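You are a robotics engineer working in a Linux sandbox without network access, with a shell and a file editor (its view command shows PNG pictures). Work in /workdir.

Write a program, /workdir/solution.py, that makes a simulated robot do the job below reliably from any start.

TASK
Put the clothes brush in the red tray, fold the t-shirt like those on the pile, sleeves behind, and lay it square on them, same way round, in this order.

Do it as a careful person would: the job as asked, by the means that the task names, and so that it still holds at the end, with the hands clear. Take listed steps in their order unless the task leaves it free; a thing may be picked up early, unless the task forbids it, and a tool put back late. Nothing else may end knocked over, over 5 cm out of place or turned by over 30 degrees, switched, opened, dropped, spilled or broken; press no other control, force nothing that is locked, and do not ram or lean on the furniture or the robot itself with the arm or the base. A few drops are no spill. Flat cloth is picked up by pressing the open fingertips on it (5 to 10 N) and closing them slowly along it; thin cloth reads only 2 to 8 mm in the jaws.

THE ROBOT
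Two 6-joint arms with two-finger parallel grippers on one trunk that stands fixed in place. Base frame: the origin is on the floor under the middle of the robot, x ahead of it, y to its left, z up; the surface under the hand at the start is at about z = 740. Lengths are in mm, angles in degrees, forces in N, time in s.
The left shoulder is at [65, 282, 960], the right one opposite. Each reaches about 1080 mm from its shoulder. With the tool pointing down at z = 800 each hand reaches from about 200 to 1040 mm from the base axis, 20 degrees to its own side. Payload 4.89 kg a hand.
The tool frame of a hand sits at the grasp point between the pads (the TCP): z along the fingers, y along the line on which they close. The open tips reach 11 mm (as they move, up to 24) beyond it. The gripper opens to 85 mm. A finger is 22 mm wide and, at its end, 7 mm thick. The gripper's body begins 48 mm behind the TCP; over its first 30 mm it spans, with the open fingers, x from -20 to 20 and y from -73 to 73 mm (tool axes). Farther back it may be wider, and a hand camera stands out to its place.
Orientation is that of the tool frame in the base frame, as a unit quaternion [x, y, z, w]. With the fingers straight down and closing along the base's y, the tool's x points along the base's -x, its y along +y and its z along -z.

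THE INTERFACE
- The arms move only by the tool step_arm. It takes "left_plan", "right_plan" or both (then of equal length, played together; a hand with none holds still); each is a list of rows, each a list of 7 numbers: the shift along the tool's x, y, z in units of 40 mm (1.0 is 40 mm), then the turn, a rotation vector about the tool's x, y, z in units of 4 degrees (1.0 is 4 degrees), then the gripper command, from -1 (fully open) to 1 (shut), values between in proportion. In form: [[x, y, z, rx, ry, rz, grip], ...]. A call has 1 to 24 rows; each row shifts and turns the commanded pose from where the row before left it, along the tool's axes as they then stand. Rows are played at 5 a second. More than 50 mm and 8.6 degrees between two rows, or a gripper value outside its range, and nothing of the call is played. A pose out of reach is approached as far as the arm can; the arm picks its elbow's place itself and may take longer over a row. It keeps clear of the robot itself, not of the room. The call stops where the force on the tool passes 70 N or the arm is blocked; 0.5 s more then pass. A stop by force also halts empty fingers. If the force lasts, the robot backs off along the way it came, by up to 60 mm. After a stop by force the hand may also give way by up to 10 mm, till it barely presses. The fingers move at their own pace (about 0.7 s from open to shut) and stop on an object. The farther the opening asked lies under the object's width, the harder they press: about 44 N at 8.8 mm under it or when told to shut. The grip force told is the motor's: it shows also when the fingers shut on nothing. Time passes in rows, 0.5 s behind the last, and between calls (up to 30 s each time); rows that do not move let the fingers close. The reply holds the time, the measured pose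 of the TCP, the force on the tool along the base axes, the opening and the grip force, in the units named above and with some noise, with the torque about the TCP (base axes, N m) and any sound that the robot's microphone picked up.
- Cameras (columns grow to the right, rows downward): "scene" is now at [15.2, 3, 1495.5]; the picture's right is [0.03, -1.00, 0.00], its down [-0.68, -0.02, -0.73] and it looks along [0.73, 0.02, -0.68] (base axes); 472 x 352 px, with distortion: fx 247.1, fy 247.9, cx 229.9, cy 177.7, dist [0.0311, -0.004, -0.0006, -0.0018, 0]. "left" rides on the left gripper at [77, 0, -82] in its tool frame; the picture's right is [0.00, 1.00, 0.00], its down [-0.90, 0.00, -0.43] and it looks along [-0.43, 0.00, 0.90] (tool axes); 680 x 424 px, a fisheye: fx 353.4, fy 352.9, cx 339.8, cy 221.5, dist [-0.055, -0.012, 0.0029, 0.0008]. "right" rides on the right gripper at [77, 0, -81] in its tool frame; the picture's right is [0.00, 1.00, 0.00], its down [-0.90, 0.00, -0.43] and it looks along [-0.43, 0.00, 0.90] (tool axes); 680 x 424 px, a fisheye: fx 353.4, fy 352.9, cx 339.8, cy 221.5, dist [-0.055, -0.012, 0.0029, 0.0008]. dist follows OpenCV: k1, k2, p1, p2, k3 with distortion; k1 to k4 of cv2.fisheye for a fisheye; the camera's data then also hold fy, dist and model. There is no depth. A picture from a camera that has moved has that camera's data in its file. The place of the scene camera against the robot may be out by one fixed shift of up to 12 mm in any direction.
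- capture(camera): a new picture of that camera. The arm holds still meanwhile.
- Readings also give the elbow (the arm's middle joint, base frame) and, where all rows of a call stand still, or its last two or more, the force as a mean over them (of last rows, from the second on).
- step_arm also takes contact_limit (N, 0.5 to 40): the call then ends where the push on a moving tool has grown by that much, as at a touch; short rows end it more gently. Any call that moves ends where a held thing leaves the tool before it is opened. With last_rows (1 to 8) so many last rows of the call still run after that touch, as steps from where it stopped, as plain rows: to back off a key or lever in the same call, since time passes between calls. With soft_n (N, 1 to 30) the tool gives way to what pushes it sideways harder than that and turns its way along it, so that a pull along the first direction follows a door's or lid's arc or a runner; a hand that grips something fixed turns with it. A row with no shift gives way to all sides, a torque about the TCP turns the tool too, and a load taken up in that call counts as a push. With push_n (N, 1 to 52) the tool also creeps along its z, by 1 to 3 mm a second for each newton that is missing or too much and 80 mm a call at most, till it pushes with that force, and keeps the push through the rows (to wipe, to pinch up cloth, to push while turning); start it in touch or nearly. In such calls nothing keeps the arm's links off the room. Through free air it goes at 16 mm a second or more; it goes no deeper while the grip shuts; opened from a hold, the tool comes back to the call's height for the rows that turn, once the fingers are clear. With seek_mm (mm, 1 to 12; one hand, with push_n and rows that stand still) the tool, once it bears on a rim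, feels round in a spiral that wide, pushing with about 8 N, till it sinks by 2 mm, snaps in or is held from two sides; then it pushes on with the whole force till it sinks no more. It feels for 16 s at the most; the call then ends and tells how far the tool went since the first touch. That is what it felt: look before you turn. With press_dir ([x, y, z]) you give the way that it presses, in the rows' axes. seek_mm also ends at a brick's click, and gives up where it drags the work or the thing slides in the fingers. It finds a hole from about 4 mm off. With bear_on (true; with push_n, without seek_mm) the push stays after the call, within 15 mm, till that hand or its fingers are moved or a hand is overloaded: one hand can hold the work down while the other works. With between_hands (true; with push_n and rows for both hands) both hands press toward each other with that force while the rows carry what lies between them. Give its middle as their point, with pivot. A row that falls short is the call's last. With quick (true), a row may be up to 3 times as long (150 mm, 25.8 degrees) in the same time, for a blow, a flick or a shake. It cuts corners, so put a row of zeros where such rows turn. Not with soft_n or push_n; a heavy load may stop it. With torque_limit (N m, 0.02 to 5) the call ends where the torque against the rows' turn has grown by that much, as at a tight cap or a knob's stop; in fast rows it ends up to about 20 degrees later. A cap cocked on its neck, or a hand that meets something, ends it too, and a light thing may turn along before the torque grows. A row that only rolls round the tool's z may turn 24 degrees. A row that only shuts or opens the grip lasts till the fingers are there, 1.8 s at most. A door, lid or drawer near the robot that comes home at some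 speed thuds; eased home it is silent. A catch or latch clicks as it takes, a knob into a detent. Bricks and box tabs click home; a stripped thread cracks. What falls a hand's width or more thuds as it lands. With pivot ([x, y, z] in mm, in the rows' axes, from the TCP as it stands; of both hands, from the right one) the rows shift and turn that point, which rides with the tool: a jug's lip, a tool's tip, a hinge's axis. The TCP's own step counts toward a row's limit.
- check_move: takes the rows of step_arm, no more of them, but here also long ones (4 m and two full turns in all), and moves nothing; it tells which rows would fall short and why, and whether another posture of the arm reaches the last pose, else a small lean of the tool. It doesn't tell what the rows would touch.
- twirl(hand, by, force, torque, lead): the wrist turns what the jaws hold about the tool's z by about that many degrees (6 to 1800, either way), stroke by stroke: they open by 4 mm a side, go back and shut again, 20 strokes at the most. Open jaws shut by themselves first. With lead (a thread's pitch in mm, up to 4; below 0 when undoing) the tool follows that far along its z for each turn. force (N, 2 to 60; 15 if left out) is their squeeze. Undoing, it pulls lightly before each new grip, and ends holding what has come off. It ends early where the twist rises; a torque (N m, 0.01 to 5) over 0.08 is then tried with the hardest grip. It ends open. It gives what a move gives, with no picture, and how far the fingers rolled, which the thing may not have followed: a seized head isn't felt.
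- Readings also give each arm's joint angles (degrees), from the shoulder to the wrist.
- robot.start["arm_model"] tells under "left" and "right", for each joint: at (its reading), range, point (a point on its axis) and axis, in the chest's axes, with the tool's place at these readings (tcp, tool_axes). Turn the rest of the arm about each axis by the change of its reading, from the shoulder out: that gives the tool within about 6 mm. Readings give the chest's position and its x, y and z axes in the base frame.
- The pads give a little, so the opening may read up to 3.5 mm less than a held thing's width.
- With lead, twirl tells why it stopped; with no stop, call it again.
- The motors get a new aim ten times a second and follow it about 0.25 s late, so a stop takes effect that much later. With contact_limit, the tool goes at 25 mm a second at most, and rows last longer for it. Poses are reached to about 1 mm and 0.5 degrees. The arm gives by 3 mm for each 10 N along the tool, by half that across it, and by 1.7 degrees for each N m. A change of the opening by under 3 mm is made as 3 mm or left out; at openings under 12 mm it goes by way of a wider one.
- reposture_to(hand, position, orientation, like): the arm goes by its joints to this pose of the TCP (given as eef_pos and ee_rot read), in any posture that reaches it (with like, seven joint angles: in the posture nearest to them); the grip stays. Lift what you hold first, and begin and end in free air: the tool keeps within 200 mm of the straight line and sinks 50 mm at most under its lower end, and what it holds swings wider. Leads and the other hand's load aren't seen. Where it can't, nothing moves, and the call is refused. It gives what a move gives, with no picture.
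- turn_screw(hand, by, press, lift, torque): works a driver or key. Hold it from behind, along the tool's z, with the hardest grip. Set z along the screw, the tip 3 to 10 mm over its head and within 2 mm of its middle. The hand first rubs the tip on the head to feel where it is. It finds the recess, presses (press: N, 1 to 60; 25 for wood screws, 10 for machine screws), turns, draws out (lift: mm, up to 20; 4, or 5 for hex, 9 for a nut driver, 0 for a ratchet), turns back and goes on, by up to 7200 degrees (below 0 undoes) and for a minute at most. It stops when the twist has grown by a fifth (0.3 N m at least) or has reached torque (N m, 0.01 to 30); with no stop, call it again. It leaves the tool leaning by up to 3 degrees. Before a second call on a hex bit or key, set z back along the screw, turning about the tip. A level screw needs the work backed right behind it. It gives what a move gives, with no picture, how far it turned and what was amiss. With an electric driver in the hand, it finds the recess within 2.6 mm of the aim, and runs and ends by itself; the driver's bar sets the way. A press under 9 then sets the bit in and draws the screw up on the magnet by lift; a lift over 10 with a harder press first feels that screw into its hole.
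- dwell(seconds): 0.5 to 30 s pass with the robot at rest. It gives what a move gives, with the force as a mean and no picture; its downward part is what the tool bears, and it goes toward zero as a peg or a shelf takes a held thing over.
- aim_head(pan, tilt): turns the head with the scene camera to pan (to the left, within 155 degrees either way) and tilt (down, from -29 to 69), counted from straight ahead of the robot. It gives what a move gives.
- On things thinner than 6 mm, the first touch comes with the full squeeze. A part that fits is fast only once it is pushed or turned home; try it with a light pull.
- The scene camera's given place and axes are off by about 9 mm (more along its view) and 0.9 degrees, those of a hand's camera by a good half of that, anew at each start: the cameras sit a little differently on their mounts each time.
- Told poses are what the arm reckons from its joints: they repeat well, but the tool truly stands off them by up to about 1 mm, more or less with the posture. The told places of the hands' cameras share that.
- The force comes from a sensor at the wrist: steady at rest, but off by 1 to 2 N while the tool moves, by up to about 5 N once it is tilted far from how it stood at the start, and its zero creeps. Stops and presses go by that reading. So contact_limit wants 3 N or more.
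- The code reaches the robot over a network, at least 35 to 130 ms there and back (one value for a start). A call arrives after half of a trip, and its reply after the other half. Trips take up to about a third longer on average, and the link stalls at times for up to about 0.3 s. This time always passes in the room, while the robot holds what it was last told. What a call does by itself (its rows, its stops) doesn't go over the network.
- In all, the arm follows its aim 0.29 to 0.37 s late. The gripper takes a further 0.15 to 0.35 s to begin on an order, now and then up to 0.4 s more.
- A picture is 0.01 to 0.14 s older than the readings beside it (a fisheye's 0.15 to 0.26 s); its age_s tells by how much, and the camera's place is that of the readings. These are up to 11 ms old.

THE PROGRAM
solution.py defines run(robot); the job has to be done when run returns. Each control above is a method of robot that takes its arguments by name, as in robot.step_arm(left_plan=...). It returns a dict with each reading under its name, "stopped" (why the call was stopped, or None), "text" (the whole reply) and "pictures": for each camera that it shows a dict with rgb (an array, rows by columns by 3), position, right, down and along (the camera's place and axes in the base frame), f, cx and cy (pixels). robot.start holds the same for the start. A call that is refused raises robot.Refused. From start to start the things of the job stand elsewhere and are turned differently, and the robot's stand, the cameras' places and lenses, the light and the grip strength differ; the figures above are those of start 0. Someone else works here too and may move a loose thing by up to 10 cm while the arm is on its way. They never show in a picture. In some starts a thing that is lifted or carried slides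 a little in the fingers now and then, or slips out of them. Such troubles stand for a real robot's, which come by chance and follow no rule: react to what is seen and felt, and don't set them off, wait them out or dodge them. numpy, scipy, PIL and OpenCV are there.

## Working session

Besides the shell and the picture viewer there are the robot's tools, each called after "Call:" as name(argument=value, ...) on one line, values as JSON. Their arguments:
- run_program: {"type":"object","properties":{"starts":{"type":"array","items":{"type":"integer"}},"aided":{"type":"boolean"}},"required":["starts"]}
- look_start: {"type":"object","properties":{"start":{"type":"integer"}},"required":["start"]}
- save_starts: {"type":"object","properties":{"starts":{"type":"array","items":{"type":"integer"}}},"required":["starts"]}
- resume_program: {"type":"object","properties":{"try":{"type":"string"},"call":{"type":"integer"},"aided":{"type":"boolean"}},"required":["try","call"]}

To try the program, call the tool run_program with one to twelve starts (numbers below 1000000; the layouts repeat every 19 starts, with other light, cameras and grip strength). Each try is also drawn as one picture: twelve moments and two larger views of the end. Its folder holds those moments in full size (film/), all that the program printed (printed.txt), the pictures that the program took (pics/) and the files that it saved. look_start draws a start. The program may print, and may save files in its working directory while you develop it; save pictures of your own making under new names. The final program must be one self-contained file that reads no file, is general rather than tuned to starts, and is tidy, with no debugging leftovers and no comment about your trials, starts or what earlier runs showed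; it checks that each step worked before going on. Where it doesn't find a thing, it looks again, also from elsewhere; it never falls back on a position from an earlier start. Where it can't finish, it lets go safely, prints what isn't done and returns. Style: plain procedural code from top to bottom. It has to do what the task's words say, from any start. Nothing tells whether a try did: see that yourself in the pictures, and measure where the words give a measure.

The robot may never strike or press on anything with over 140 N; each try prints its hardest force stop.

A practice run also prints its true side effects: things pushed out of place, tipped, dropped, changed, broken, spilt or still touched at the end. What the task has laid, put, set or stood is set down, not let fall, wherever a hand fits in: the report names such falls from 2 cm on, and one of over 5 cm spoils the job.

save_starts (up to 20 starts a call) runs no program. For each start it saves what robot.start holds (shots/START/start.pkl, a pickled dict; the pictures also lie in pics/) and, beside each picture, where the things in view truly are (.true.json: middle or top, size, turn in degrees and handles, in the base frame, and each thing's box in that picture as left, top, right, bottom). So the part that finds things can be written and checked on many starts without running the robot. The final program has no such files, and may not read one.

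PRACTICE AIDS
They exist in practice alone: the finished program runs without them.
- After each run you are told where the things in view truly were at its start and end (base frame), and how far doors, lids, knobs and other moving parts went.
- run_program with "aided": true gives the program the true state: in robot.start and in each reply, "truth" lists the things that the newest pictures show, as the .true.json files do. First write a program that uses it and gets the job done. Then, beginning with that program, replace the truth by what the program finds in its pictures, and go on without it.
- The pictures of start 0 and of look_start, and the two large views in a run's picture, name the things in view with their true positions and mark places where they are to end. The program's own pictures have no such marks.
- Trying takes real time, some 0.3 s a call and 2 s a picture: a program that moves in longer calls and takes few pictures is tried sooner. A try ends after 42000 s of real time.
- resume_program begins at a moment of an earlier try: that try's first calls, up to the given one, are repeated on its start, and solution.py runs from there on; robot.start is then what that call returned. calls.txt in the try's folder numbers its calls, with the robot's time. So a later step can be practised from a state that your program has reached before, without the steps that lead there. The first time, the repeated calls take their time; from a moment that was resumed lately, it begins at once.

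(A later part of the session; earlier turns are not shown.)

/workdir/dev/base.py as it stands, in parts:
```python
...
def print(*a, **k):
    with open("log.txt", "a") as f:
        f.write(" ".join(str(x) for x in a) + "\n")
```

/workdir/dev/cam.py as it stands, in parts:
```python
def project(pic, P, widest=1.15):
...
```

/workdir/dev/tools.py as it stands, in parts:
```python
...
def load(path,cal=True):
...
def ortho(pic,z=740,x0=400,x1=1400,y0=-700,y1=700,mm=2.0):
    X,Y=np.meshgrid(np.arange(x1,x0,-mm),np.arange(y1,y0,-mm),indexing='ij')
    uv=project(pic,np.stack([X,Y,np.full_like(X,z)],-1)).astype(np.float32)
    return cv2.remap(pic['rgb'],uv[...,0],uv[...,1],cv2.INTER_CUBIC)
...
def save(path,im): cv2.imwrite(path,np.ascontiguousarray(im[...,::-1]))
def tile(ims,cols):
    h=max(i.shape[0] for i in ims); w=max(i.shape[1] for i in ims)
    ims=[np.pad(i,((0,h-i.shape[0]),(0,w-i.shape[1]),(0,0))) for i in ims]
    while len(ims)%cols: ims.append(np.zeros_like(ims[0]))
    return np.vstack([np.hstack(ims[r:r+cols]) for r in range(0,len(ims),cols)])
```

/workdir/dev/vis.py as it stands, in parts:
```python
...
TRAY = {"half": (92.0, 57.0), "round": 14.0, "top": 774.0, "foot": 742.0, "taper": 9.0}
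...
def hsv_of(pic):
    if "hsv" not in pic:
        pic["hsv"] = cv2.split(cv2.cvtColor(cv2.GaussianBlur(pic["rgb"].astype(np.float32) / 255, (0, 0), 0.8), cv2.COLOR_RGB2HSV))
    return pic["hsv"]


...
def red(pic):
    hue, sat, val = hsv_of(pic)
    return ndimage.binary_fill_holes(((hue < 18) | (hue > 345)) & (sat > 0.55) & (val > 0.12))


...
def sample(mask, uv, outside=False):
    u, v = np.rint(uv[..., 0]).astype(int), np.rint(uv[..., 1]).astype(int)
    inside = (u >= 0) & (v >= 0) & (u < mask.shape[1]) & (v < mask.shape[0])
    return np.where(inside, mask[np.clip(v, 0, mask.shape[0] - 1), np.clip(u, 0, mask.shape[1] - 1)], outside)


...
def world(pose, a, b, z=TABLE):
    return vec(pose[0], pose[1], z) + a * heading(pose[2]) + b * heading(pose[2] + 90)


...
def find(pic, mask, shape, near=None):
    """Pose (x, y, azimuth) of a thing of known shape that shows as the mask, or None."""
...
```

```bash
cd /workdir/dev; cat rig.py unf.py
```

```text
REST = {"left": (vec(560, 520, 1080), tool(0, 10), OPEN), "right": (vec(560, -480, 1080), tool(0, 10), OPEN)}


def hover(h, spot, az=0.0, height=250.0):
    """Where a hand that is turned to the azimuth az sees a spot of the table, clear of its own fingers."""
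    p = vec(spot[0], spot[1], TABLE + height)
    for _ in range(8):
        R = within(h, p, tool(az))[1]
        eye, sight = p + R @ vec(77, 0, -82), R @ vec(-0.23, 0, 1)
        p[:2] += 0.35 * (spot[:2] - (eye + sight * (TABLE - eye[2]) / sight[2])[:2])
    return (*within(h, p, tool(az)), OPEN)


def view(h, spot, height=430.0, az=0.0):
    go({h: hover(h, spot, az, height), "step": 130}, {h: (), "rows": 1})
    return look(h)


def search(masker, shape, hand, spot):
    """Look for a rigid thing at a spot, then all over the table."""
    spots = [(hand, spot)] + [(h, (x, y * SIDE[h])) for y in (400, 50, 650) for h in HANDS for x in (850,)]
    for h, where in spots:
        pic = view(h, where)
        pose = find(pic, masker(pic), shape)
        if pose is not None:
            return pose
        go({h: REST[h]})
    raise Trouble("a thing isn't found")


def square(az):
    return (az + 90) % 180 - 90


def lower_to_touch(h, z):
    """Set down what the hand holds; it should touch with the hand at about the height z."""
    go({h: (vec(*pos(h)[:2], z + 8),), "step": 25})
    go({h: (vec(*pos(h)[:2], z - 12),)}, contact_limit=4)


def grip_brush(h, pose, level):
    p = vec(*pose[:2], level + 25)
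    go({h: (*within(h, p + 70 * Z, tool(square(pose[2])), heading(pose[2] + 90)), gap(72))}, {h: (p,), "step": 35}, {h: (None, None, gap(28)), "rows": 1})
    if not 30 < opening(h) < 50:
        raise Trouble("the brush isn't in the hand")


def let_go(h, width, rise=110):
    go({h: (None, None, gap(width)), "rows": 1}, {h: (pos(h) + 40 * Z,), "step": 40}, {h: (pos(h) + rise * Z,)})


def brush_to_tray(brush, tray):
    grip_brush("right", brush, 779)
    p = pos("right")
    relay = vec(690, 200, 0)
    go({"right": (p + 22 * Z,), "step": 22}, {"right": (vec(672, p[1], 826), tool(75)), "step": 70}, {"right": (vec(672, -140, 826), tool(90)), "step": 70},
       {"right": (vec(675, 120, 800), tool(60)), "step": 80}, {"right": (relay + 790 * Z, tool(30)), "step": 60})
    lower_to_touch("right", 765)
    let_go("right", 70)
    go({"right": REST["right"], "step": 130})
    pic = view("left", relay, 260)
    low = {**BRUSH, "top": 766.0, "foot": 756.0}
    brush = find(pic, brown(pic), low, relay)
    print("relay", brush, truth("clothes brush"))
    grip_brush("left", brush, TABLE)
    go({"left": (pos("left") + 50 * Z,), "step": 30}, {"left": (world(tray, 0, 6, 815), tool(tray[2])), "step": 70})
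    lower_to_touch("left", 769)
    let_go("left", 52, 60)


def move_tray(tray, goal):
    """Slide the tray by its right wall."""
    go({"left": (world(tray, 0, -52, 840), tool(tray[2]), gap(32))}, {"left": (world(tray, 0, -52, 783),), "step": 30}, {"left": (None, None, SHUT), "rows": 1},
       {"left": (world(goal, 0, -52, 785), tool(goal[2])), "step": 50})
    say("tray")
    let_go("left", 32)


def tr(tag):
    t = truth()
    if t:
        f = lambda k: np.round(t[k]).astype(int).tolist()
        print("  truth", tag, "H1 H2 S1 S2", f("own_corners"), "neck", f("neck"), "open", t["lies_open"], "top", t["top_z"], "corners", f("corners"))


def carry(h, x, y, z, az=None):
    """A pose for a hand that holds cloth; unless an azimuth is given, the pinched ridge points at the other hand."""
    return within(h, vec(x, y, z), tool(-90 * SIDE[h] if az is None else az))


def stretch(width, x, y, z, step=100, az=None):
    return {**{h: carry(h, x, y + 0.5 * width * SIDE[h], z, az) for h in HANDS}, "step": step}


def tighten(most):
    """Move the hands apart till the cloth between them pulls, and ease it again."""
    way = unit(pos("left") - pos("right"))
    before = span()
    go({**{h: (pos(h) + 0.5 * most * SIDE[h] * way,) for h in HANDS}, "step": 5}, contact_limit=3)
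    print("  tightened", round(before), "to", round(span()))
    say("taut")
    return span() - 10


def holds(h):
    return S["grip"][h] == SHUT and opening(h) > 0.6


def pinch(spots, width=50.0, level=TABLE, force=7.0):
    """Press the fingertips on the cloth and close them along it. spots: hand -> (point, azimuth of the ridge)."""
    poses = {}
    for h, (p, az) in spots.items():
        p = vec(p[0], p[1], level + 8)
        R = within(h, p + 50 * Z, tool(az), heading(az + 90))[1]
        poses[h] = (p - 21 * R[:, 2] + 11 * np.hypot(R[0, 2], R[1, 2]) * Z, R)
    print("  pinch", {h: (p.round(), round(az)) for h, (p, az) in spots.items()})
    go({h: (p + 50 * Z, R, gap(width)) for h, (p, R) in poses.items()}, {**poses, "step": 30})
    grips = [gap(width)] * 3 + list(np.linspace(gap(width), SHUT, 4)[1:])
    note(S["robot"].step_arm(**{h + "_plan": [[0, 0, 0, 0, 0, 0, float(g)] for g in grips] for h in spots}, push_n=force))
    S["grip"].update({h: SHUT for h in spots})
    say("pinched")
    return all(holds(h) for h in spots)


def drop_frames(h):
    """Frames in which a hand lets go of the cloth and rises clear of it."""
    p = pos(h)
    return [{h: (vec(p[0], p[1], max(p[2] - 50, min(p[2], TABLE + 60))), None, OPEN), "rows": 3}, {h: (p + 100 * Z - 60 * X,)}]


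def take_tip(h, az):
    """Pinch the tip of the shirt that points away from the azimuth az. The hand already hovers near it."""
    for attempt in range(4):
        G, shirt, unseen = shirt_map(look(h))
        tr("tip")
        P = G[shirt]
        if len(P) < 150:
            go({h: hover(h, pos(h), az, 430)})
            continue
        tip = farthest(P, -heading(az))
        if np.linalg.norm(G[unseen] - tip, axis=1).min() < 12 and attempt < 2:
            go({h: hover(h, tip - 50 * heading(az), az, 300)})
            continue
        inward = unit(P[np.linalg.norm(P - tip, axis=1) < 60].mean(0) - tip)
        if pinch({h: (tip + 24 * inward, az + np.clip(wrap(azimuth(inward) - az), -40, 40))}):
            return
        go({h: (pos(h) + 30 * Z, None, gap(40))}, {h: hover(h, tip, az)})
    raise Trouble("the shirt's tip can't be pinched")


def lay_tail(h):
    """Hang the shirt from hand h, draw it out over the table, and pinch its far end with the other hand."""
    k, s = OTHER[h], SIDE[h]
    top = vec(720, 70 - 70 * s, 1570)
    p = pos(h)
    frames = [{h: carry(h, 0.5 * (p[0] + top[0]), 0.7 * p[1] + 0.3 * top[1], 1150), "step": 120}, {h: carry(h, *top), k: REST[k], "step": 130}]
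    if holds(k):
        q = pos(k)
        frames = [{h: (p + 40 * Z,), k: (q - 60 * Z + 40 * unit(p - q), None, OPEN), "rows": 3}, {**frames[0], k: (q + 120 * Z - 60 * X,)}, frames[1]]
    go(*frames)
    pic = look("scene")
    tr("hang")
    low = lowest_of(hanging_points(pic, top + 20 * X))
    length = np.clip(top[2] - low[2], 700 if S.get("reach", 0) > 600 else 300, 780)
    print("  hang", low.round(), round(length))
    end = vec(760, top[1] + s * (length + 40), 890)
    go({h: carry(h, 740, top[1] + 15 * s, TABLE + length + 15), "step": 130}, {h: carry(h, 755, top[1] + s * (0.6 * length), TABLE + 0.6 * length), "step": 100},
       {h: carry(h, *end), k: hover(k, vec(750, top[1] + 50 * s, 0), 90 * s), "step": 100})
    take_tip(k, 90 * s)
    S["reach"] = span()


def first_hold():
    go({"left": hover("left", vec(850, 100, 0), -90, 330), "step": 130})
    take_tip("left", -90)


def take_diagonal():
    """Pass the shirt's lowest tip from hand to hand till one holds a corner of the hem and the other the far sleeve."""
    h = "left"
    for turn in range(8):
        lay_tail(h)
        width = span()
        print("SPAN", round(width))
        h = OTHER[h]
        if width < 685:
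            continue
        go(stretch(width - 40, 720, 0.3 * (pos("left") + pos("right"))[1], 1000), stretch(width, 690, 60, 1300), {"left": (), "rows": 1})
        say("diagonal")
        pic = look("scene")
        tr("diagonal")
        low = lowest_of(hanging_points(pic, vec(700, 0, 0)))
        print("  low", low.round(), "print", print_share(pic))
        drop, off = 1300 - low[2], low[1] - 60
        if 400 < drop < 550 and 30 < abs(off) < 230:
            S["hem"] = "left" if off > 0 else "right"
            return
    raise Trouble("the shirt doesn't open out")


def take_sleeves():
    """Lay the shirt down from the diagonal hold, move the hand at the hem to the free sleeve, and hang the shirt up."""
    h, width = S["hem"], span()
    y, az = 190 - 50 * SIDE[h], -30 * SIDE[h]
    go(stretch(width, 680, y, TABLE + 500), stretch(width - 10, 990, y, 880, 80))
    go(*drop_frames(h), {h: hover(h, vec(710, y + 100 * SIDE[h], 0), az), "step": 130})
    take_tip(h, az)
    width = span()
    go(stretch(width - 20, 820, 150, 1000), stretch(width - 10, 680, 150, 1340))
    S["width"] = tighten(130)
    pic = look("scene")
    tr("sleeves")
    P = hanging_points(pic, vec(690, 0, 0))
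    print("  print", print_share(pic), "low", lowest_of(P).round(), "wide", np.ptp(P[P[:, 2] < P[:, 2].min() + 150, 1]).round())
    S["way"] = 1 if print_share(pic) > 0.004 else -1


def take_hem():
    """Lay the hem on the table face up; pinch it on the left fold line and at its right corner."""
    way, width = S["way"], S["width"]
    start, end = (640, 960) if way > 0 else (960, 660)
    go(stretch(width, start, 150, TABLE + 560), stretch(width, start, 150, TABLE + 540), stretch(width, end, 150, TABLE + 250, 60), stretch(width - 20, end + 10 * way, 150, TABLE + 90, 70))
    spots = {h: vec(700 if way > 0 else 880, 150 + 200 * SIDE[h], 0) for h in HANDS}
    go({**{h: (None, None, OPEN) for h in HANDS}, "rows": 3}, {h: (pos(h) + 120 * Z,) for h in HANDS}, {h: hover(h, spots[h], 0, 330) for h in HANDS}, {"left": (), "rows": 1})
    maps = {h: shirt_map(look(h))[:2] for h in HANDS}
    tr("hem")
    corner = {h: farthest(G[shirt], -way * X + 0.6 * SIDE[h] * Y) for h, (G, shirt) in maps.items()}
    along = unit(corner["right"] - corner["left"])
    inward = way * np.cross(Z, along)
    print("  hem", corner, np.linalg.norm(corner["right"] - corner["left"]).round())
    G, shirt = maps["left"]
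    on_line = edge_along(G[shirt], corner["left"] + 0.2 * (corner["right"] - corner["left"]), -inward) + 28 * inward
    at_corner = well_inside(*maps["right"], corner["right"] - 28 * along + 26 * inward, 15)
    if not pinch({"left": (on_line, square(azimuth(inward))), "right": (at_corner, azimuth(-along))}):
        raise Trouble("the hem isn't in the hands")


def take_shoulder():
    """Hang the shirt by its hem, lay its collar end on the table face up, and pinch the shoulder on the left fold line."""
    way, width = S["way"], span() - 28
    start, end, y = (890, 520, 200) if way > 0 else (640, 1000, 280)

    def hem_at(x, z, step=100):
        return {"left": carry("left", x, y, z, 0), "right": carry("right", x, y - 0.985 * width, z + 0.17 * width), "step": step}

    go(hem_at(800, 1060), hem_at(start, TABLE + 630), {"left": (), "rows": 3})
    look("scene"); tr("upside down")
    go(hem_at(start, TABLE + 605), hem_at(end, TABLE + 270, 60))
    go(*drop_frames("right"), {"right": hover("right", vec(790 if way > 0 else 740, y - 110, 0), 0, 300), "step": 130}, {"right": (), "rows": 1})
    pic = look("right")
    tr("collar")
    chest = print_pose(pic, TABLE + 4, lambda G: outside_of(G, S["pile"], (200, 155), 10) > 0)
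    if chest is None:
        raise Trouble("the print isn't seen")
    G, shirt, unseen = shirt_map(pic)
    up = heading(chest[2])
    shoulder = edge_along(G[shirt], world(chest, 0, way * 141, TABLE + 4), up)
    print("  chest", chest.round(), "shoulder", local(shoulder, chest).round())
    if not pinch({"right": (shoulder - 24 * up, square(azimuth(shoulder - pos("left"))))}):
        raise Trouble("the shoulder isn't in the hand")
```

```bash
cd /workdir/dev; cat fold.py e8.py; cat mk.sh lg.sh
```

```text
WIDTH, LENGTH = 282.0, 366.0
STRIP_X, SHOULDER_Y = 772.0, 5.0


def fold_sides():
    """From the hold along one fold line, lay the far side down on its face and turn back over it."""
    way = S["way"]
    az = -90 if way > 0 else 90
    turn = STRIP_X - way * WIDTH / 2

    def line_at(x, height, width, step=100):
        return stretch(width, x, SHOULDER_Y + width / 2, TABLE + height, step, az)

    p, q = pos("left"), pos("right")
    go({"left": carry("left", 0.6 * p[0] + 0.4 * 760, 400, 1120, az / 2), "right": carry("right", 0.6 * q[0] + 0.4 * 760, 120, 1050, az / 2)}, line_at(760, 540, 490))
    width = tighten(110)
    look("scene"); tr("line")
    go(line_at(turn + way * 260, 520, width, 50), line_at(turn + way * 260, 500, width, 10), line_at(turn + way * 82, 372, width, 40), line_at(turn - way * 8, WIDTH, width, 30))
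    look("scene")
    go(line_at(turn + way * (WIDTH - 18), 28, width, 35))
    go({**line_at(turn + way * (WIDTH - 4), 30, width), **{h: (pos(h) + 14 * way * X, None, gap(40)) for h in HANDS}, "rows": 3},
       {**{h: (pos(h) + 20 * way * X + 70 * Z,) for h in HANDS}, "step": 35})


def measure_strip():
    go({"left": hover("left", vec(STRIP_X - 40, 300, 0), 0, 430), "right": REST["right"], "step": 130}, {"left": (), "rows": 1})
    pic = look("left")
    tr("strip")
    G, shirt, unseen = shirt_map(pic, TABLE + 7)
    P = G[shirt]
    ys = np.arange(P[:, 1].min() + 70, P[:, 1].max() - 40, GRID)
    ends = np.array([(row.min(), row.max()) for row in (P[np.abs(P[:, 1] - y) < GRID, 0] for y in ys)])
    slope, middle = np.polyfit(ys, ends.mean(1), 1)
    up = unit(vec(-slope, -1, 0))
    top = edge_along(P, vec(middle + slope * ys[0], ys[0], TABLE + 7), up)
    pose = vec(*top[:2], azimuth(up))
    tips = local(P, pose)[:, 0].max()
    S["strip"] = vec(*world(pose, tips, 0)[:2], pose[2])
    Q = local(P, S["strip"])
    S["edges"] = np.percentile(Q[np.abs(Q[:, 0] + LENGTH) < 20, 1], (0, 100))
    chest = print_pose(pic, TABLE + 9, lambda G: outside_of(G, S["pile"], (200, 155), 10) > 0)
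    print("  strip", S["strip"].round(1), "length", np.ptp(Q[:, 0]).round(), "widths", np.ptp(ends, axis=1)[::20].round(), "edges", S["edges"].round(),
          "chest", None if chest is None else (local(chest, S["strip"]).round(), wrap(chest[2] - pose[2]).round()))


def see_pile():
    pic = view("right", S["pile"][:2] - (70, 0))
    pose = find(pic, cloth(pic), PILE, S["pile"])
    print("  pile", pose, [(t["centre"], square(t["yaw"] + 90)) for t in S["shot"].get("truth") or [] if t["name"] == "folded teal t-shirt"])
    if pose is None:
        raise Trouble("the pile isn't seen")
    S["pile"] = pose
    return pose


def fetch_pile():
    """Press the open fingertips on the pile and slide it to where both hands reach all of it."""
    S["home"] = pose = see_pile()
    corners = np.array([world(vec(725, 0, pose[2]), a, 143) for a in np.linspace(-186, 186, 20)])
    goal = vec(725, S["strip"][1] - 22 - corners[corners[:, 0] > 610, 1].max())
    for attempt in range(3):
        shift = vec(*(goal - pose[:2]), 0)
        if np.linalg.norm(shift) < 16:
            return
        p = world(pose, 15, 0, 0)
        R = within("right", p + 860 * Z, tool(pose[2]), heading(pose[2] + 90))[1]
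        go({"right": (p + 860 * Z, R, OPEN)}, {"right": (p + 800 * Z,), "step": 30}, {"right": (p + 785 * Z,), "step": 8})
        go({"right": (), "rows": 2}, {"right": (pos("right") + shift + 3 * unit(shift),), "step": 18}, push_n=14, press_dir=list(-R[2]))
        say("dragged")
        note(S["robot"].step_arm(right_plan=rows_for("right", [(pos("right") + 30 * Z, R, OPEN)])))
        S["pile"] = vec(*goal, pose[2])
        pose = see_pile()


def across(centre, az, half, z, lean=0.0, step=100):
    """Both hands at the ends of the cross fold; the collar lies toward the azimuth az."""
    side = heading(az + 90)
    return {**{h: (vec(*centre[:2], z) + SIDE[h] * half * side, rot(side, -lean) @ tool(az + 90)) for h in HANDS}, "step": step}


def lay_on_pile():
    """Lift the strip by its cross fold and lay it on the pile, collar end first, with the hem under it."""
    strip, pile, top = S["strip"], S["pile"], 779.0
    right, left = S["edges"]
    spots = {"left": world(strip, -LENGTH - 3, left - 17), "right": world(strip, -LENGTH - 3, right + 17)}
    go({"right": (vec(640, 100, 980), tool(0), gap(50)), "left": (vec(880, 400, 980), tool(0), gap(50))})
    if not pinch({h: (spots[h], strip[2] + 90) for h in HANDS}):
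        raise Trouble("the cross fold isn't in the hands")
    half, middle = span() / 2, (pos("left") + pos("right")) / 2
    high = top + LENGTH + 25
    go(across(middle, strip[2], half, 800, 0, 30), across(middle - 200 * Y, strip[2], half, 1030, 0, 60), across(vec(760, 60), -75, half, high, 0, 60))
    put_on_pile(half)


def put_on_pile(half):
    pile, top = S["pile"], 779.0
    high = top + LENGTH + 25
    start, end = world(pile, 200, 0), world(pile, -172, 0)
    go(across(vec(780, -40), -45, half, high, 0, 70), across(0.5 * (start[:2] + (780, -40)), 0.5 * pile[2] - 20, half, high, 0, 70), across(start, pile[2], half, high, 30, 45), {"left": (), "rows": 3})
    look("scene"); tr("package")
    go(across(start, pile[2], half, top + LENGTH + 2, 30, 15), across(0.5 * (start + end), pile[2], half, top + 0.5 * LENGTH + 10, 35, 35), across(end, pile[2], half, top + 32, 35, 35))
    say("laid")
    back = -heading(pile[2])
    go({**{h: (pos(h) + 5 * Z, None, gap(28)) for h in HANDS}, "rows": 3}, {**{h: (pos(h) + 25 * back + 30 * Z,) for h in HANDS}, "step": 15},
       {h: (pos(h) + 15 * back + 120 * Z,) for h in HANDS}, {"left": REST["left"], "step": 130})


def check_stack():
    pile = S["pile"]
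    pic = view("right", pile[:2] - (70, 0))
    tr("stack")
    chest = print_pose(pic, 790, lambda G: outside_of(G, pile, (200, 155), 10) < 0)
    print("  stack", pile.round(1), "chest", None if chest is None else (local(chest, pile).round(), wrap(chest[2] - pile[2]).round()))
    view("right", pile[:2] + (60, 0), 300)


def return_pile():
    """Push the pile back to its place with the tips of the open fingers, along its own axes."""
    for attempt in range(3):
        pose = S["pile"]
        a, b = local(S["home"], pose)
        if np.hypot(a, b) < 18:
            return
        for way, half, length in ((pose[2] - 90, 143, -b), (pose[2], 186, a)):
            if length > 10:
                d, R = heading(way), tool(way, 10)
                p = vec(*pose[:2], 747.5) - half * d - 11 * R[:, 2] - 10 * d
                go({"right": (p - 35 * d + 110 * Z, R, OPEN)}, {"right": (p - 35 * d,), "step": 40}, {"right": (p + length * d,), "step": 20},
                   {"right": (p + (length - 30) * d,), "step": 30}, {"right": (p + (length - 40) * d + 110 * Z,)})
                pose = pose + vec(*(length * d)[:2], 0)
        S["pile"] = pose
        see_pile()
    tr("home")


def return_tray():
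    go({"right": REST["right"], "step": 130})
    tray = search(red, TRAY, "left", vec(740, 880))
    move_tray(tray, S["tray"])
    go({"left": REST["left"]})
    look("scene"); tr("end")


def survey():
    S["pile"] = search(cloth, PILE, "right", (850, -370))
    brush = search(brown, BRUSH, "right", S["pile"])
    calibrate("right", brown, BRUSH, brush)
    pic = look("right")
    brush, S["pile"] = find(pic, brown(pic), BRUSH, brush), find(pic, cloth(pic), PILE, S["pile"])
    tray = search(red, TRAY, "left", (800, 430))
    calibrate("left", red, TRAY, tray)
    pic = look("left")
    S["tray"] = tray = find(pic, red(pic), TRAY, tray)
    print("found", S["pile"], brush, tray)
    brush_to_tray(brush, tray)
    move_tray(tray, vec(740, 880, 10))


def run(robot):
    import pickle, glob, traceback
    np.set_printoptions(suppress=True, linewidth=200)
    begin(robot)
    steps = [survey, first_hold, take_diagonal, take_sleeves, take_hem, take_shoulder, fold_sides, measure_strip, fetch_pile, lay_on_pile, check_stack, return_pile, return_tray]
    key = lambda: np.array([S["last"]["clock"], *pos("left"), *pos("right")])
    first = 0
    if robot.start["clock"] > 1:
        saved = min((pickle.load(open(f, "rb")) for f in glob.glob("/workdir/dev/state/*.pkl")), key=lambda d: np.abs(d["key"] - key()).sum())
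        print("resumed", saved["step"], (saved["key"] - key()).round(1), saved["run"])
        S.update(saved["S"])
        first = [f.__name__ for f in steps].index(saved["step"])
        for h, m in S["mount"].items():
            print("calibrated", h, m.round(2))
    import os
    try:
        for f in steps[first:]:
            print("STEP", f.__name__, "clock", S["last"]["clock"], "real", round(time.time() - S["t0"]))
            name = os.path.basename(os.getcwd())
            pickle.dump({"key": key(), "step": f.__name__, "run": name, "S": {k: v for k, v in S.items() if k not in ("robot", "last", "shot", "t0")}}, open(f"/workdir/dev/state/{name}_{f.__name__}.pkl", "wb"))
            f()
            if f.__name__ == STOP:
                break
    except Trouble as e:
        say("TROUBLE " + str(e))
        look("scene"); tr("trouble")
    except Exception:
        print(traceback.format_exc())


STOP = ""
#!/bin/bash
cd /workdir/dev; cat "$@" > ../solution.py; python3 -m py_compile ../solution.py
#!/bin/bash
for d in "$@"; do echo "== $d"; grep -v "^   rows.* $" /workdir/runs/$d/log.txt | grep -v "^.hover\|^calibrated\|^found\|^relay\|changed by as much" | sed 's/\.[0-9]\([],]\)/\1/g; s/F \[[^]]*\] //g; s/ corners.*//; s/, /,/g; s/H1 H2 S1 S2//; s/real [0-9]* //' | cut -c1-150; done
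```

```bash
cd /workdir; ls runs/013_start5; cat runs/013_start5/printed.txt | tail -20; head -40 runs/013_start5/log.txt; sed -n 1,60p runs/013_start5/calls.txt | cut -c1-160; cat dev/mock.py dev/tools.py dev/last.py
```

```text
calls.txt
film
film.png
log.txt
pics
printed.txt
solution.py
tools.txt
   rows 4 quick True took 1.7 miss 1 
   rows 2 quick True took 1.6 miss 0 
   rows 4 quick True took 2.4 miss 0 
   rows 6 quick True took 2.4 miss 1 
   rows 10 quick True took 3.0 miss 0 
   rows 4 quick True took 1.8 miss 2 
   rows 6 quick True took 2.3 miss 1 
calibrated right [  -3.8    0.     5.    -0.1    0.3   -0.   921.7 -324.1   30.9    0.8   -0.3] cost 170.9
   rows 4 quick True took 2.6 miss 1 
   rows 5 quick True took 2.2 miss 1 
   rows 6 quick True took 2.3 miss 1 
   rows 10 quick True took 3.0 miss 1 
   rows 4 quick True took 1.8 miss 1 
   rows 6 quick True took 2.3 miss 0 
calibrated left [ -4.3   2.2  -3.7  -1.1   0.1  -0.3 837.1 444.9  -6.8   3.2  -0.4] cost 60.4
found [ 934.30269364 -337.37403815   17.22520808] [ 921.23281584 -324.21017406   29.18022869] [836.9497715  444.66584201  -6.84880123]
   rows 7 quick True took 3.4 miss 1 
   rows 15 quick True took 2.2 miss 464 stopped in row 7 (right hand): the held thing left the tool; the commanded pose is now the measured one
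[TROUBLE stopped in row 7 (right hand): the held thing left the tool; the commanded pose is now the measured one] real 52 clock 35.0 | l [677.4, 449.2, 1124.3] F [-0.1, -0.5, -0.1] o 85.1 | r [672.6, -262.2, 826.4] F [0.1, 0.1, -0.3] o 28.1 stopped in row 7 (right hand): the held thing left the tool; the commanded pose is now the measured one
clock: 35.0
left_eef_pos: [677.4, 449.2, 1124.3]
left_ee_rot: [-0.002, 0.996, 0.001, 0.085]
left_wrist_force: [-0.1, -0.5, -0.1]
left_ft_torque: [0.06, -0.03, 0.0]
left_opening: 85.1
left_finger_force: 0.0
left_joint angles: [-16.3, 9.8, 0.0, 84.9, 104.1, 87.4, -15.8]
left_elbow: [131.0, 434.0, 1379.0]
right_eef_pos: [672.6, -262.2, 826.4]
right_ee_rot: [-0.643, 0.766, 0.0, -0.002]
right_wrist_force: [0.1, 0.1, -0.3]
right_ft_torque: [-0.03, 0.01, 0.0]
right_opening: 28.1
right_finger_force: 0.0
right_joint angles: [2.3, 31.3, 0.0, 99.2, 130.4, 90.1, -77.7]
right_elbow: [280.0, -403.9, 1323.0]
right joints allow a turn about the tool's z of: [250.0, -90.0]
chest position: [-0.1, 0.0, 960.0]
chest axes: [[1.0, 0.0, 0.0], [0.0, 1.0, 0.0001], [0.0, -0.0001, 1.0]]
head pan, tilt: [8.8, 35.6]
1 1.7 s step_arm
2 1.9 s capture
3 3.3 s step_arm
4 3.5 s capture
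5 5.7 s step_arm
6 5.8 s capture
7 8.1 s step_arm
8 8.2 s capture
9 11.1 s step_arm
10 11.2 s capture
11 12.9 s step_arm
12 13.1 s capture
13 15.2 s step_arm
14 15.3 s capture
15 15.7 s capture
16 17.8 s step_arm
17 18.0 s capture
18 20.0 s step_arm
19 20.2 s capture
20 22.3 s step_arm
21 22.4 s capture
22 25.3 s step_arm
23 25.5 s capture
24 27.1 s step_arm
25 27.3 s capture
26 29.4 s step_arm
27 29.5 s capture
28 29.9 s capture
29 32.8 s step_arm
30 35.0 s step_arm
"""Kinematic stand-in with painted pictures, to catch coding and reach errors before a slow run."""
import sys, os, json, pickle, builtins
os.chdir('/tmp'); open('log.txt','w').close()
exec(open('/workdir/solution.py').read())
say0=print
print=builtins.print
np.set_printoptions(suppress=True, linewidth=200)
start=pickle.load(open('/workdir/shots/0/start.pkl','rb'))
SHAPE=np.array([(-620,230),(-270,230),(-240,290),(-102,340),(-50,215),(-20,137),(0,75),(-18,40),(-18,-40),(0,-75),(-20,-137),(-50,-215),(-102,-340),(-240,-290),(-270,-230),(-620,-230)],float)
STRIP=np.array([(-620,141),(-20,141),(0,75),(-18,40),(-18,-40),(0,-75),(-20,-141),(-620,-141)],float)
PILEP=np.array([(-360,137),(-20,137),(0,75),(-18,40),(-18,-40),(0,-75),(-20,-137),(-360,-137)],float)
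class Mock:
    class Refused(Exception): pass
    def __init__(s):
        s.start=start; s.P={h:np.array(start[h+'_eef_pos'],float) for h in HANDS}; s.R={h:Rot.from_quat(start[h+'_ee_rot']).as_matrix() for h in HANDS}
        s.o={h:85 for h in HANDS}; s.t=0; s.things=[]; s.scene=None
    def reply(s):
        r={'clock':round(s.t,1),'stopped':None,'text':''}
        for h in HANDS: r.update({h+'_eef_pos':s.P[h].round(1).tolist(),h+'_ee_rot':Rot.from_matrix(s.R[h]).as_quat(),h+'_opening':s.o[h],h+'_wrist_force':[0,0,0]})
        return r
    def step_arm(s,quick=False,**kw):
        for h in HANDS:
            rows=kw.get(h+'_plan')
            if not rows: continue
            assert len(rows)<=24
            if 'contact_limit' in kw: rows=rows[:len(rows)//2+1]
            for r in rows:
                r=np.array(r); k=3 if quick else 1
                assert np.linalg.norm(r[:3])*40<=50*k+1e-6 and np.linalg.norm(r[3:6])*4<=8.6*k+1e-6,r
                assert not (quick and 'push_n' in kw)
                s.P[h]=s.P[h]+s.R[h]@r[:3]*40; s.R[h]=s.R[h]@Rot.from_rotvec(np.radians(4*r[3:6])).as_matrix()
                s.o[h]=max(4,(1-r[6])*42.5)
                j,m=arm_joints(h,s.P[h],s.R[h])
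                if m<0 or abs(j[5])>165 or not 20<j[4]<160 or j[2]>150: print('   !!',h,s.P[h].round(),j.round(),round(m))
            n=len(rows)
        s.t+=0.2*n+0.6
        if 'left_plan' in kw and 'right_plan' in kw: assert len(kw['left_plan'])==len(kw['right_plan'])
        print('   ->',*(f"{h[0]} {s.P[h].round()} tilt {np.degrees(np.arccos(np.clip(-s.R[h][2,2],-1,1))):.0f} j7 {arm_joints(h,s.P[h],s.R[h])[0][5]:.0f}" for h in HANDS),'t',round(s.t))
        return s.reply()
    def capture(s,camera):
        if camera=='scene':
            pic=json.load(open(s.scene+'.json')); pic={k:np.array(v) if isinstance(v,list) else v for k,v in pic.items()}; pic['rgb']=cv2.imread(s.scene+'.png')[...,::-1].copy()
        else:
            pic=dict(start['pictures'][camera]); R=s.R[camera]
            pic.update(position=s.P[camera]+R@vec(77,0,-82),right=R[:,1],down=R@unit(vec(-.9,0,-.43)),along=R@unit(vec(-.43,0,.9)))
            im=np.full((424,680,3),(190,175,150),np.uint8)
            for shape,pose,z in s.things:
                def poly(Q,c):
                    Q=np.vstack([np.linspace(a,b,12) for a,b in zip(Q,np.roll(Q,-1,0))])
                    uv=project(pic,world(pose,Q[:,:1],Q[:,1:],z),1.55); uv=uv[uv[:,0]>-900]
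                    if len(uv)>2: cv2.fillPoly(im,[uv.astype(np.int32)],c)
                poly(shape,(60,150,160))
                t=np.linspace(0,6.28,10)
                for k,c in zip((2,1,0,-1,-2),((230,80,160),(240,130,60),(245,215,60),(60,180,100),(60,110,230))): poly(np.stack([-185+19*np.cos(t),27*k+10*np.sin(t)],1),c)
                poly(np.array([(-220,-70),(-220,70),(-245,70),(-245,-70.)]),(235,235,235))
            pic['rgb']=im
        return {**s.reply(),'pictures':{camera:pic}}
def truth(*a): return None
for way in (1,-1):
    m=Mock(); begin(m); S['pile']=vec(930,-380,-12 if way>0 else 18); S['mount']={}
    pile=lambda p:(PILEP,vec(*world(p,180,0)[:2],p[2]),777)
    def step(f,things=(),scene='/workdir/runs/010_start7/pics/084_scene'):
        print('STEP',f.__name__); m.things=[pile(S['pile']),*things]; m.scene=scene; f()
    go(stretch(710,690,60,1300)); go({h:(None,None,SHUT) for h in HANDS}); S['hem']='left' if way>0 else 'right'
    step(take_sleeves,[(SHAPE,vec(740,-50,-138) if way>0 else vec(740,420,138),744)])
    S['way']=way; S['width']=600
    step(take_hem,[(SHAPE,vec(1300,150,3) if way>0 else vec(280,150,183),744)])
    step(take_shoulder,[(SHAPE,vec(860,60,5) if way>0 else vec(670,140,175),744)])
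    step(fold_sides)
    step(measure_strip,[(STRIP,vec(772,-42,-88),747)])
    real_see=see_pile
    def see_pile():
        global n
        n+=1
        if n==2: S['pile']=vec(715,-235,S['pile'][2])
        if n==3: S['pile']=S['home']+(3,3,0)
        m.things=[pile(S['pile'])]
        return real_see()
    n=0
    step(fetch_pile); step(lay_on_pile); step(check_stack); step(return_pile)
    see_pile=real_see
import json, numpy as np, cv2
exec(open('/workdir/dev/base.py').read()); exec(open('/workdir/dev/cam.py').read())
import builtins
print=builtins.print
exec(open('/workdir/dev/vis.py').read())
def load(path,cal=True):
    path = path.replace('.png','')
    d = json.load(open(path+'.json'))
    for k in ('position','right','down','along','dist'): d[k]=np.array(d[k],float)
    d['rgb']=cv2.imread(path+'.png')[...,::-1].copy()
    if d['model']=='fisheye':
        import os,glob
        o=85
        run=os.path.dirname(os.path.dirname(path))
        if os.path.exists(run+'/tools.txt') and '000_' not in os.path.basename(path):
            fs=[f[:-4] for f in sorted(glob.glob(run+'/pics/*.png')) if 'scene' not in f and '/000_' not in f]
            os_=[float(l.split()[1]) for l in open(run+'/tools.txt')]
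            fs=fs[len(fs)-len(os_):]
            if path in fs: o=os_[fs.index(path)]
        y=d['right']; z=unit(0.9026*d['along']-0.4305*d['down']); x=np.cross(y,z)
        R=np.stack([x,y,z],1); d['tool']=(d['position']-R@vec(77,0,-82),R,o/2)
        h='left' if 'left' in os.path.basename(path) else 'right'
        if cal and os.path.exists(run+'/log.txt'):
            for l in open(run+'/log.txt'):
                if l.startswith('calibrated '+h):
                    m=np.array(l[l.index('[')+1:l.index(']')].split(),float)[:6]
                    d['position'],T=remount(d,m)
                    for k in ('right','down','along'): d[k]=T@d[k]
    return d
def ortho(pic,z=740,x0=400,x1=1400,y0=-700,y1=700,mm=2.0):
    X,Y=np.meshgrid(np.arange(x1,x0,-mm),np.arange(y1,y0,-mm),indexing='ij')
    uv=project(pic,np.stack([X,Y,np.full_like(X,z)],-1)).astype(np.float32)
    return cv2.remap(pic['rgb'],uv[...,0],uv[...,1],cv2.INTER_CUBIC)
def grid(im,x0=400,x1=1400,y0=-700,y1=700,mm=2.0,st=100):
    im=im.copy()
    for x in range(int(np.ceil(x0/st))*st,int(x1),st):
        r=int((x1-x)/mm); im[r:r+1,::4]=(255,255,0); cv2.putText(im,str(x),(2,r-2),0,0.35,(255,255,0))
    for y in range(int(np.ceil(y0/st))*st+ (st if y0%st==0 else 0),int(y1),st):
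        c=int((y1-y)/mm); im[::4,c:c+1]=(255,255,0); cv2.putText(im,str(y),(c+2,10),0,0.35,(255,255,0))
    return im
def save(path,im): cv2.imwrite(path,np.ascontiguousarray(im[...,::-1]))
def tile(ims,cols):
    h=max(i.shape[0] for i in ims); w=max(i.shape[1] for i in ims)
    ims=[np.pad(i,((0,h-i.shape[0]),(0,w-i.shape[1]),(0,0))) for i in ims]
    while len(ims)%cols: ims.append(np.zeros_like(ims[0]))
    return np.vstack([np.hstack(ims[r:r+cols]) for r in range(0,len(ims),cols)])
import sys,glob,os
from tools import *
# last.py cols scale run:from:to ...
cols=int(sys.argv[1]); sc=float(sys.argv[2]); ims=[]
for a in sys.argv[3:]:
    r,i,j=(a.split(':')+['',''])[:3]
    fs=sorted(glob.glob(f'/workdir/runs/{r}/pics/*.png'))
    for f in fs[int(i) if i else None:int(j) if j else None]:
        n=os.path.basename(f)[:-4]; im=cv2.imread(f)
        if 'scene' not in n: im=im[::-1,::-1]
        k=sc*(424/352 if 'scene' in n else 1)
        im=cv2.resize(im,None,fx=k,fy=k,interpolation=cv2.INTER_AREA)
        cv2.putText(im,r[4:]+' '+n,(3,12),0,0.45,(0,255,255),1); ims.append(im)
cv2.imwrite('/workdir/v/a.png',tile(ims,cols))
```

View /workdir/start0/pics/000_scene.png

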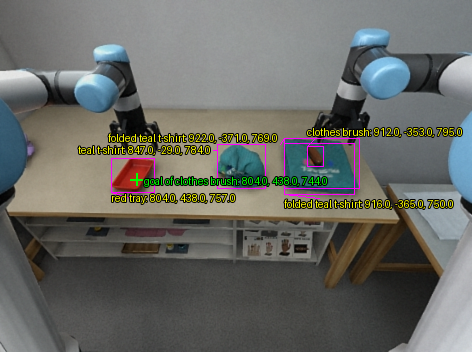

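```bash
cd /workdir; ls runs/013_start5/film runs/013_start5/pics | head -70; python3 - <<'E'
import json,glob
for f in glob.glob('/workdir/shots/5/pics/*scene*.true.json')[:1]:
    print(json.dumps(json.load(open(f)))[:2500])
E
```

```text
runs/013_start5/film:
00_0s.png
01_6s.png
02_6s.png
03_11s.png
04_11s.png
05_18s.png
06_18s.png
07_25s.png
08_25s.png
09_33s.png
10_33s.png
11_35s.png

runs/013_start5/pics:
000_left.json
000_left.png
000_right.json
000_right.png
000_scene.json
000_scene.png
002_right.json
002_right.png
004_right.json
004_right.png
007_right.json
007_right.png
009_right.json
009_right.png
012_right.json
012_right.png
014_right.json
014_right.png
016_right.json
016_right.png
017_right.json
017_right.png
020_left.json
020_left.png
022_left.json
022_left.png
024_left.json
024_left.png
027_left.json
027_left.png
029_left.json
029_left.png
031_left.json
031_left.png
032_left.json
032_left.png
{"time_s": 0.0, "things": [{"name": "clothes brush", "centre": [922.0, -325.0, 795.0], "size": [40.0, 120.0, 32.0], "yaw": -57.0, "tilt": 0, "foot_top_z": [779.0, 811.0], "box": [302, 186, 320, 201]}, {"name": "tee caddy", "top": [836.0, 445.0, 744.0], "size": [92.0, 162.0], "yaw": -97.0}, {"name": "teal t-shirt", "centre": [847.0, -29.0, 784.0], "corners": [[777.0, -119.0, 743.0], [992.0, -94.0, 747.0], [919.0, 80.0, 750.0], [772.0, 35.0, 801.0]], "top_z": 884.0, "own_corners": [[855.0, -122.0, 743.0], [829.0, -18.0, 742.0], [972.0, -109.0, 752.0], [788.0, -97.0, 741.0]], "lies_open": 0.12, "neck": [879.0, 81.0, 744.0], "box": [241, 181, 277, 215]}]}
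```

View /workdir/runs/013_start5/film.png

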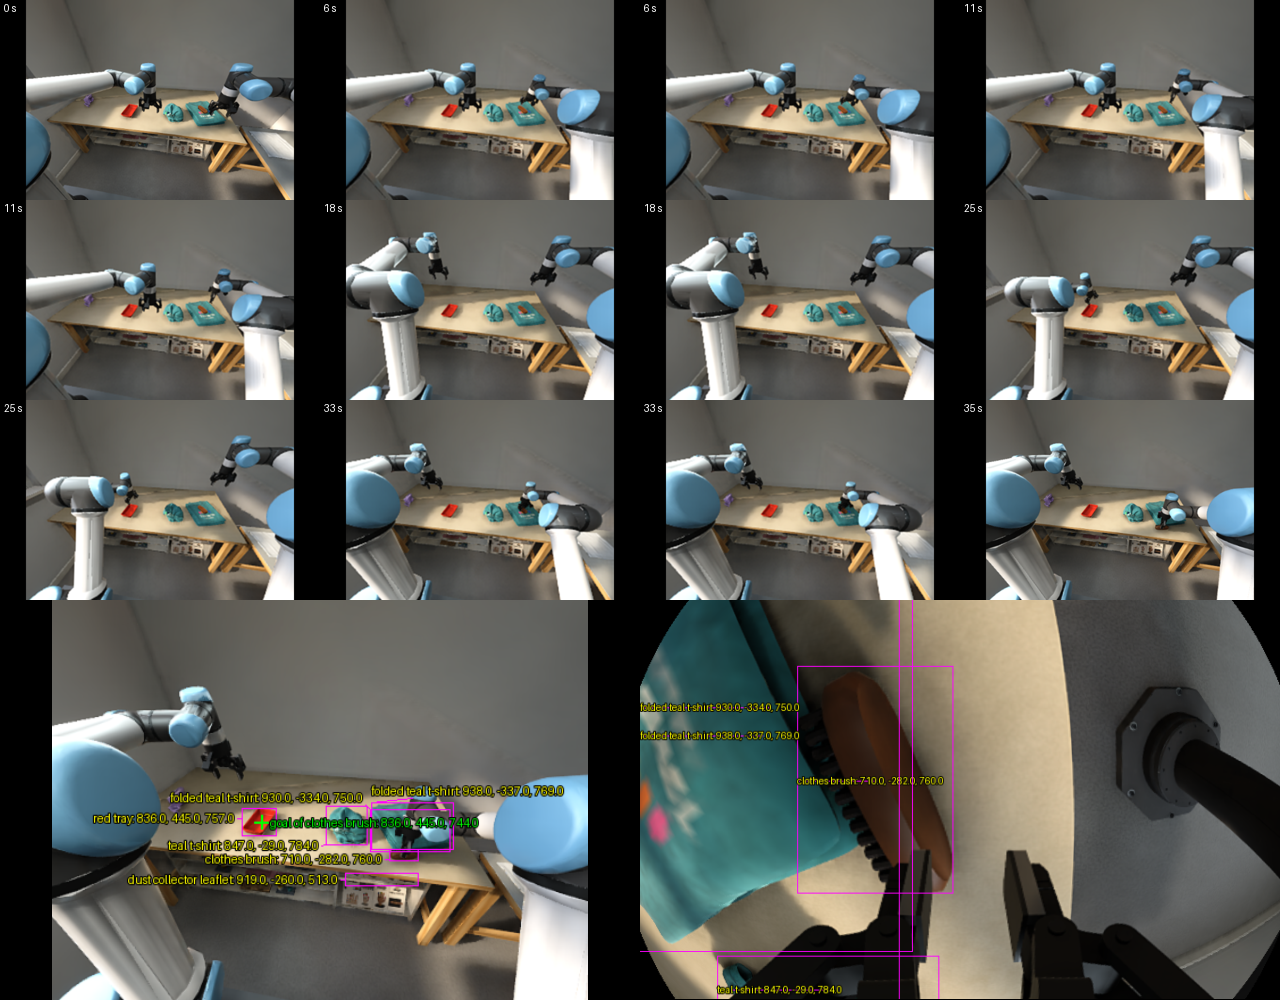

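```bash
cd /workdir/dev; for s in 0 3 7 9 16; do ls ../runs/013_start$s/pics/*left.png | tail -1; done; cat > /tmp/t.py <<'E'
import sys,glob; sys.path.insert(0,'/workdir/dev')
from tools import *
ims=[]
for s in (0,3,7,9,16):
    f=sorted(glob.glob(f'/workdir/runs/013_start{s}/pics/*left.png'))[-1]
    pic=load(f)
    t=find(pic,red(pic),TRAY); print(t)
    o=ortho(pic,770,t[0]-120,t[0]+120,t[1]-90,t[1]+90,0.8)
    hue,sat,val=hsv_of(pic)
    a,b=np.meshgrid(np.arange(-70,71,10.),np.arange(-40,41,8.))
    uv=project(pic,world(t,a[...,None],b[...,None],770))
    print(np.round(sample(hue,uv,0.)[:,7]),np.round(sample(sat,uv,0.)[:,7],2),np.round(sample(val,uv,0.)[:,7],2))
    ims.append(o)
save('/workdir/v/a.png',tile(ims,5))
E
python3 /tmp/t.py
```

```text
../runs/013_start0/pics/088_left.png
../runs/013_start3/pics/086_left.png
../runs/013_start7/pics/086_left.png
../runs/013_start9/pics/086_left.png
../runs/013_start16/pics/087_left.png
[741.96064774 878.86109266  10.1431625 ]
[ 3.  3.  3.  3. 20. 23. 22. 21. 20.  2.  3.] [0.77 0.7  0.68 0.68 0.56 0.55 0.54 0.51 0.47 0.58 0.75] [0.49 0.52 0.54 0.52 0.45 0.46 0.44 0.42 0.39 0.31 0.3 ]
[740.63692222 881.54624758  10.29708535]
[ 5.  4.  4.  4. 15. 25. 25. 23. 22. 12.  4.] [0.77 0.83 0.81 0.79 0.73 0.67 0.68 0.68 0.68 0.79 0.79] [0.77 0.52 0.46 0.43 0.47 0.61 0.58 0.54 0.51 0.23 0.16]
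[741.05274634 882.10186634   9.83170794]
[ 3.  3.  3.  3. 17. 22. 22. 20. 18.  6.  3.] [0.78 0.72 0.7  0.68 0.64 0.58 0.57 0.55 0.51 0.69 0.8 ] [0.49 0.54 0.53 0.5  0.44 0.47 0.46 0.43 0.41 0.28 0.3 ]
[737.44951397 881.71994258  10.21085708]
[ 5.  5.  5.  5. 12. 23. 23. 22. 22. 15.  3.] [0.72 0.8  0.79 0.78 0.77 0.62 0.62 0.62 0.61 0.72 0.86] [0.92 0.79 0.71 0.63 0.58 0.73 0.71 0.67 0.64 0.43 0.31]
[737.41466781 881.67415396  10.45361601]
[ 1.  2.  2.  2. 21. 23. 22. 20. 19.  2.  3.] [0.67 0.76 0.76 0.75 0.62 0.6  0.6  0.58 0.55 0.67 0.78] [0.35 0.33 0.32 0.32 0.33 0.33 0.3  0.29 0.25 0.17 0.19]
```

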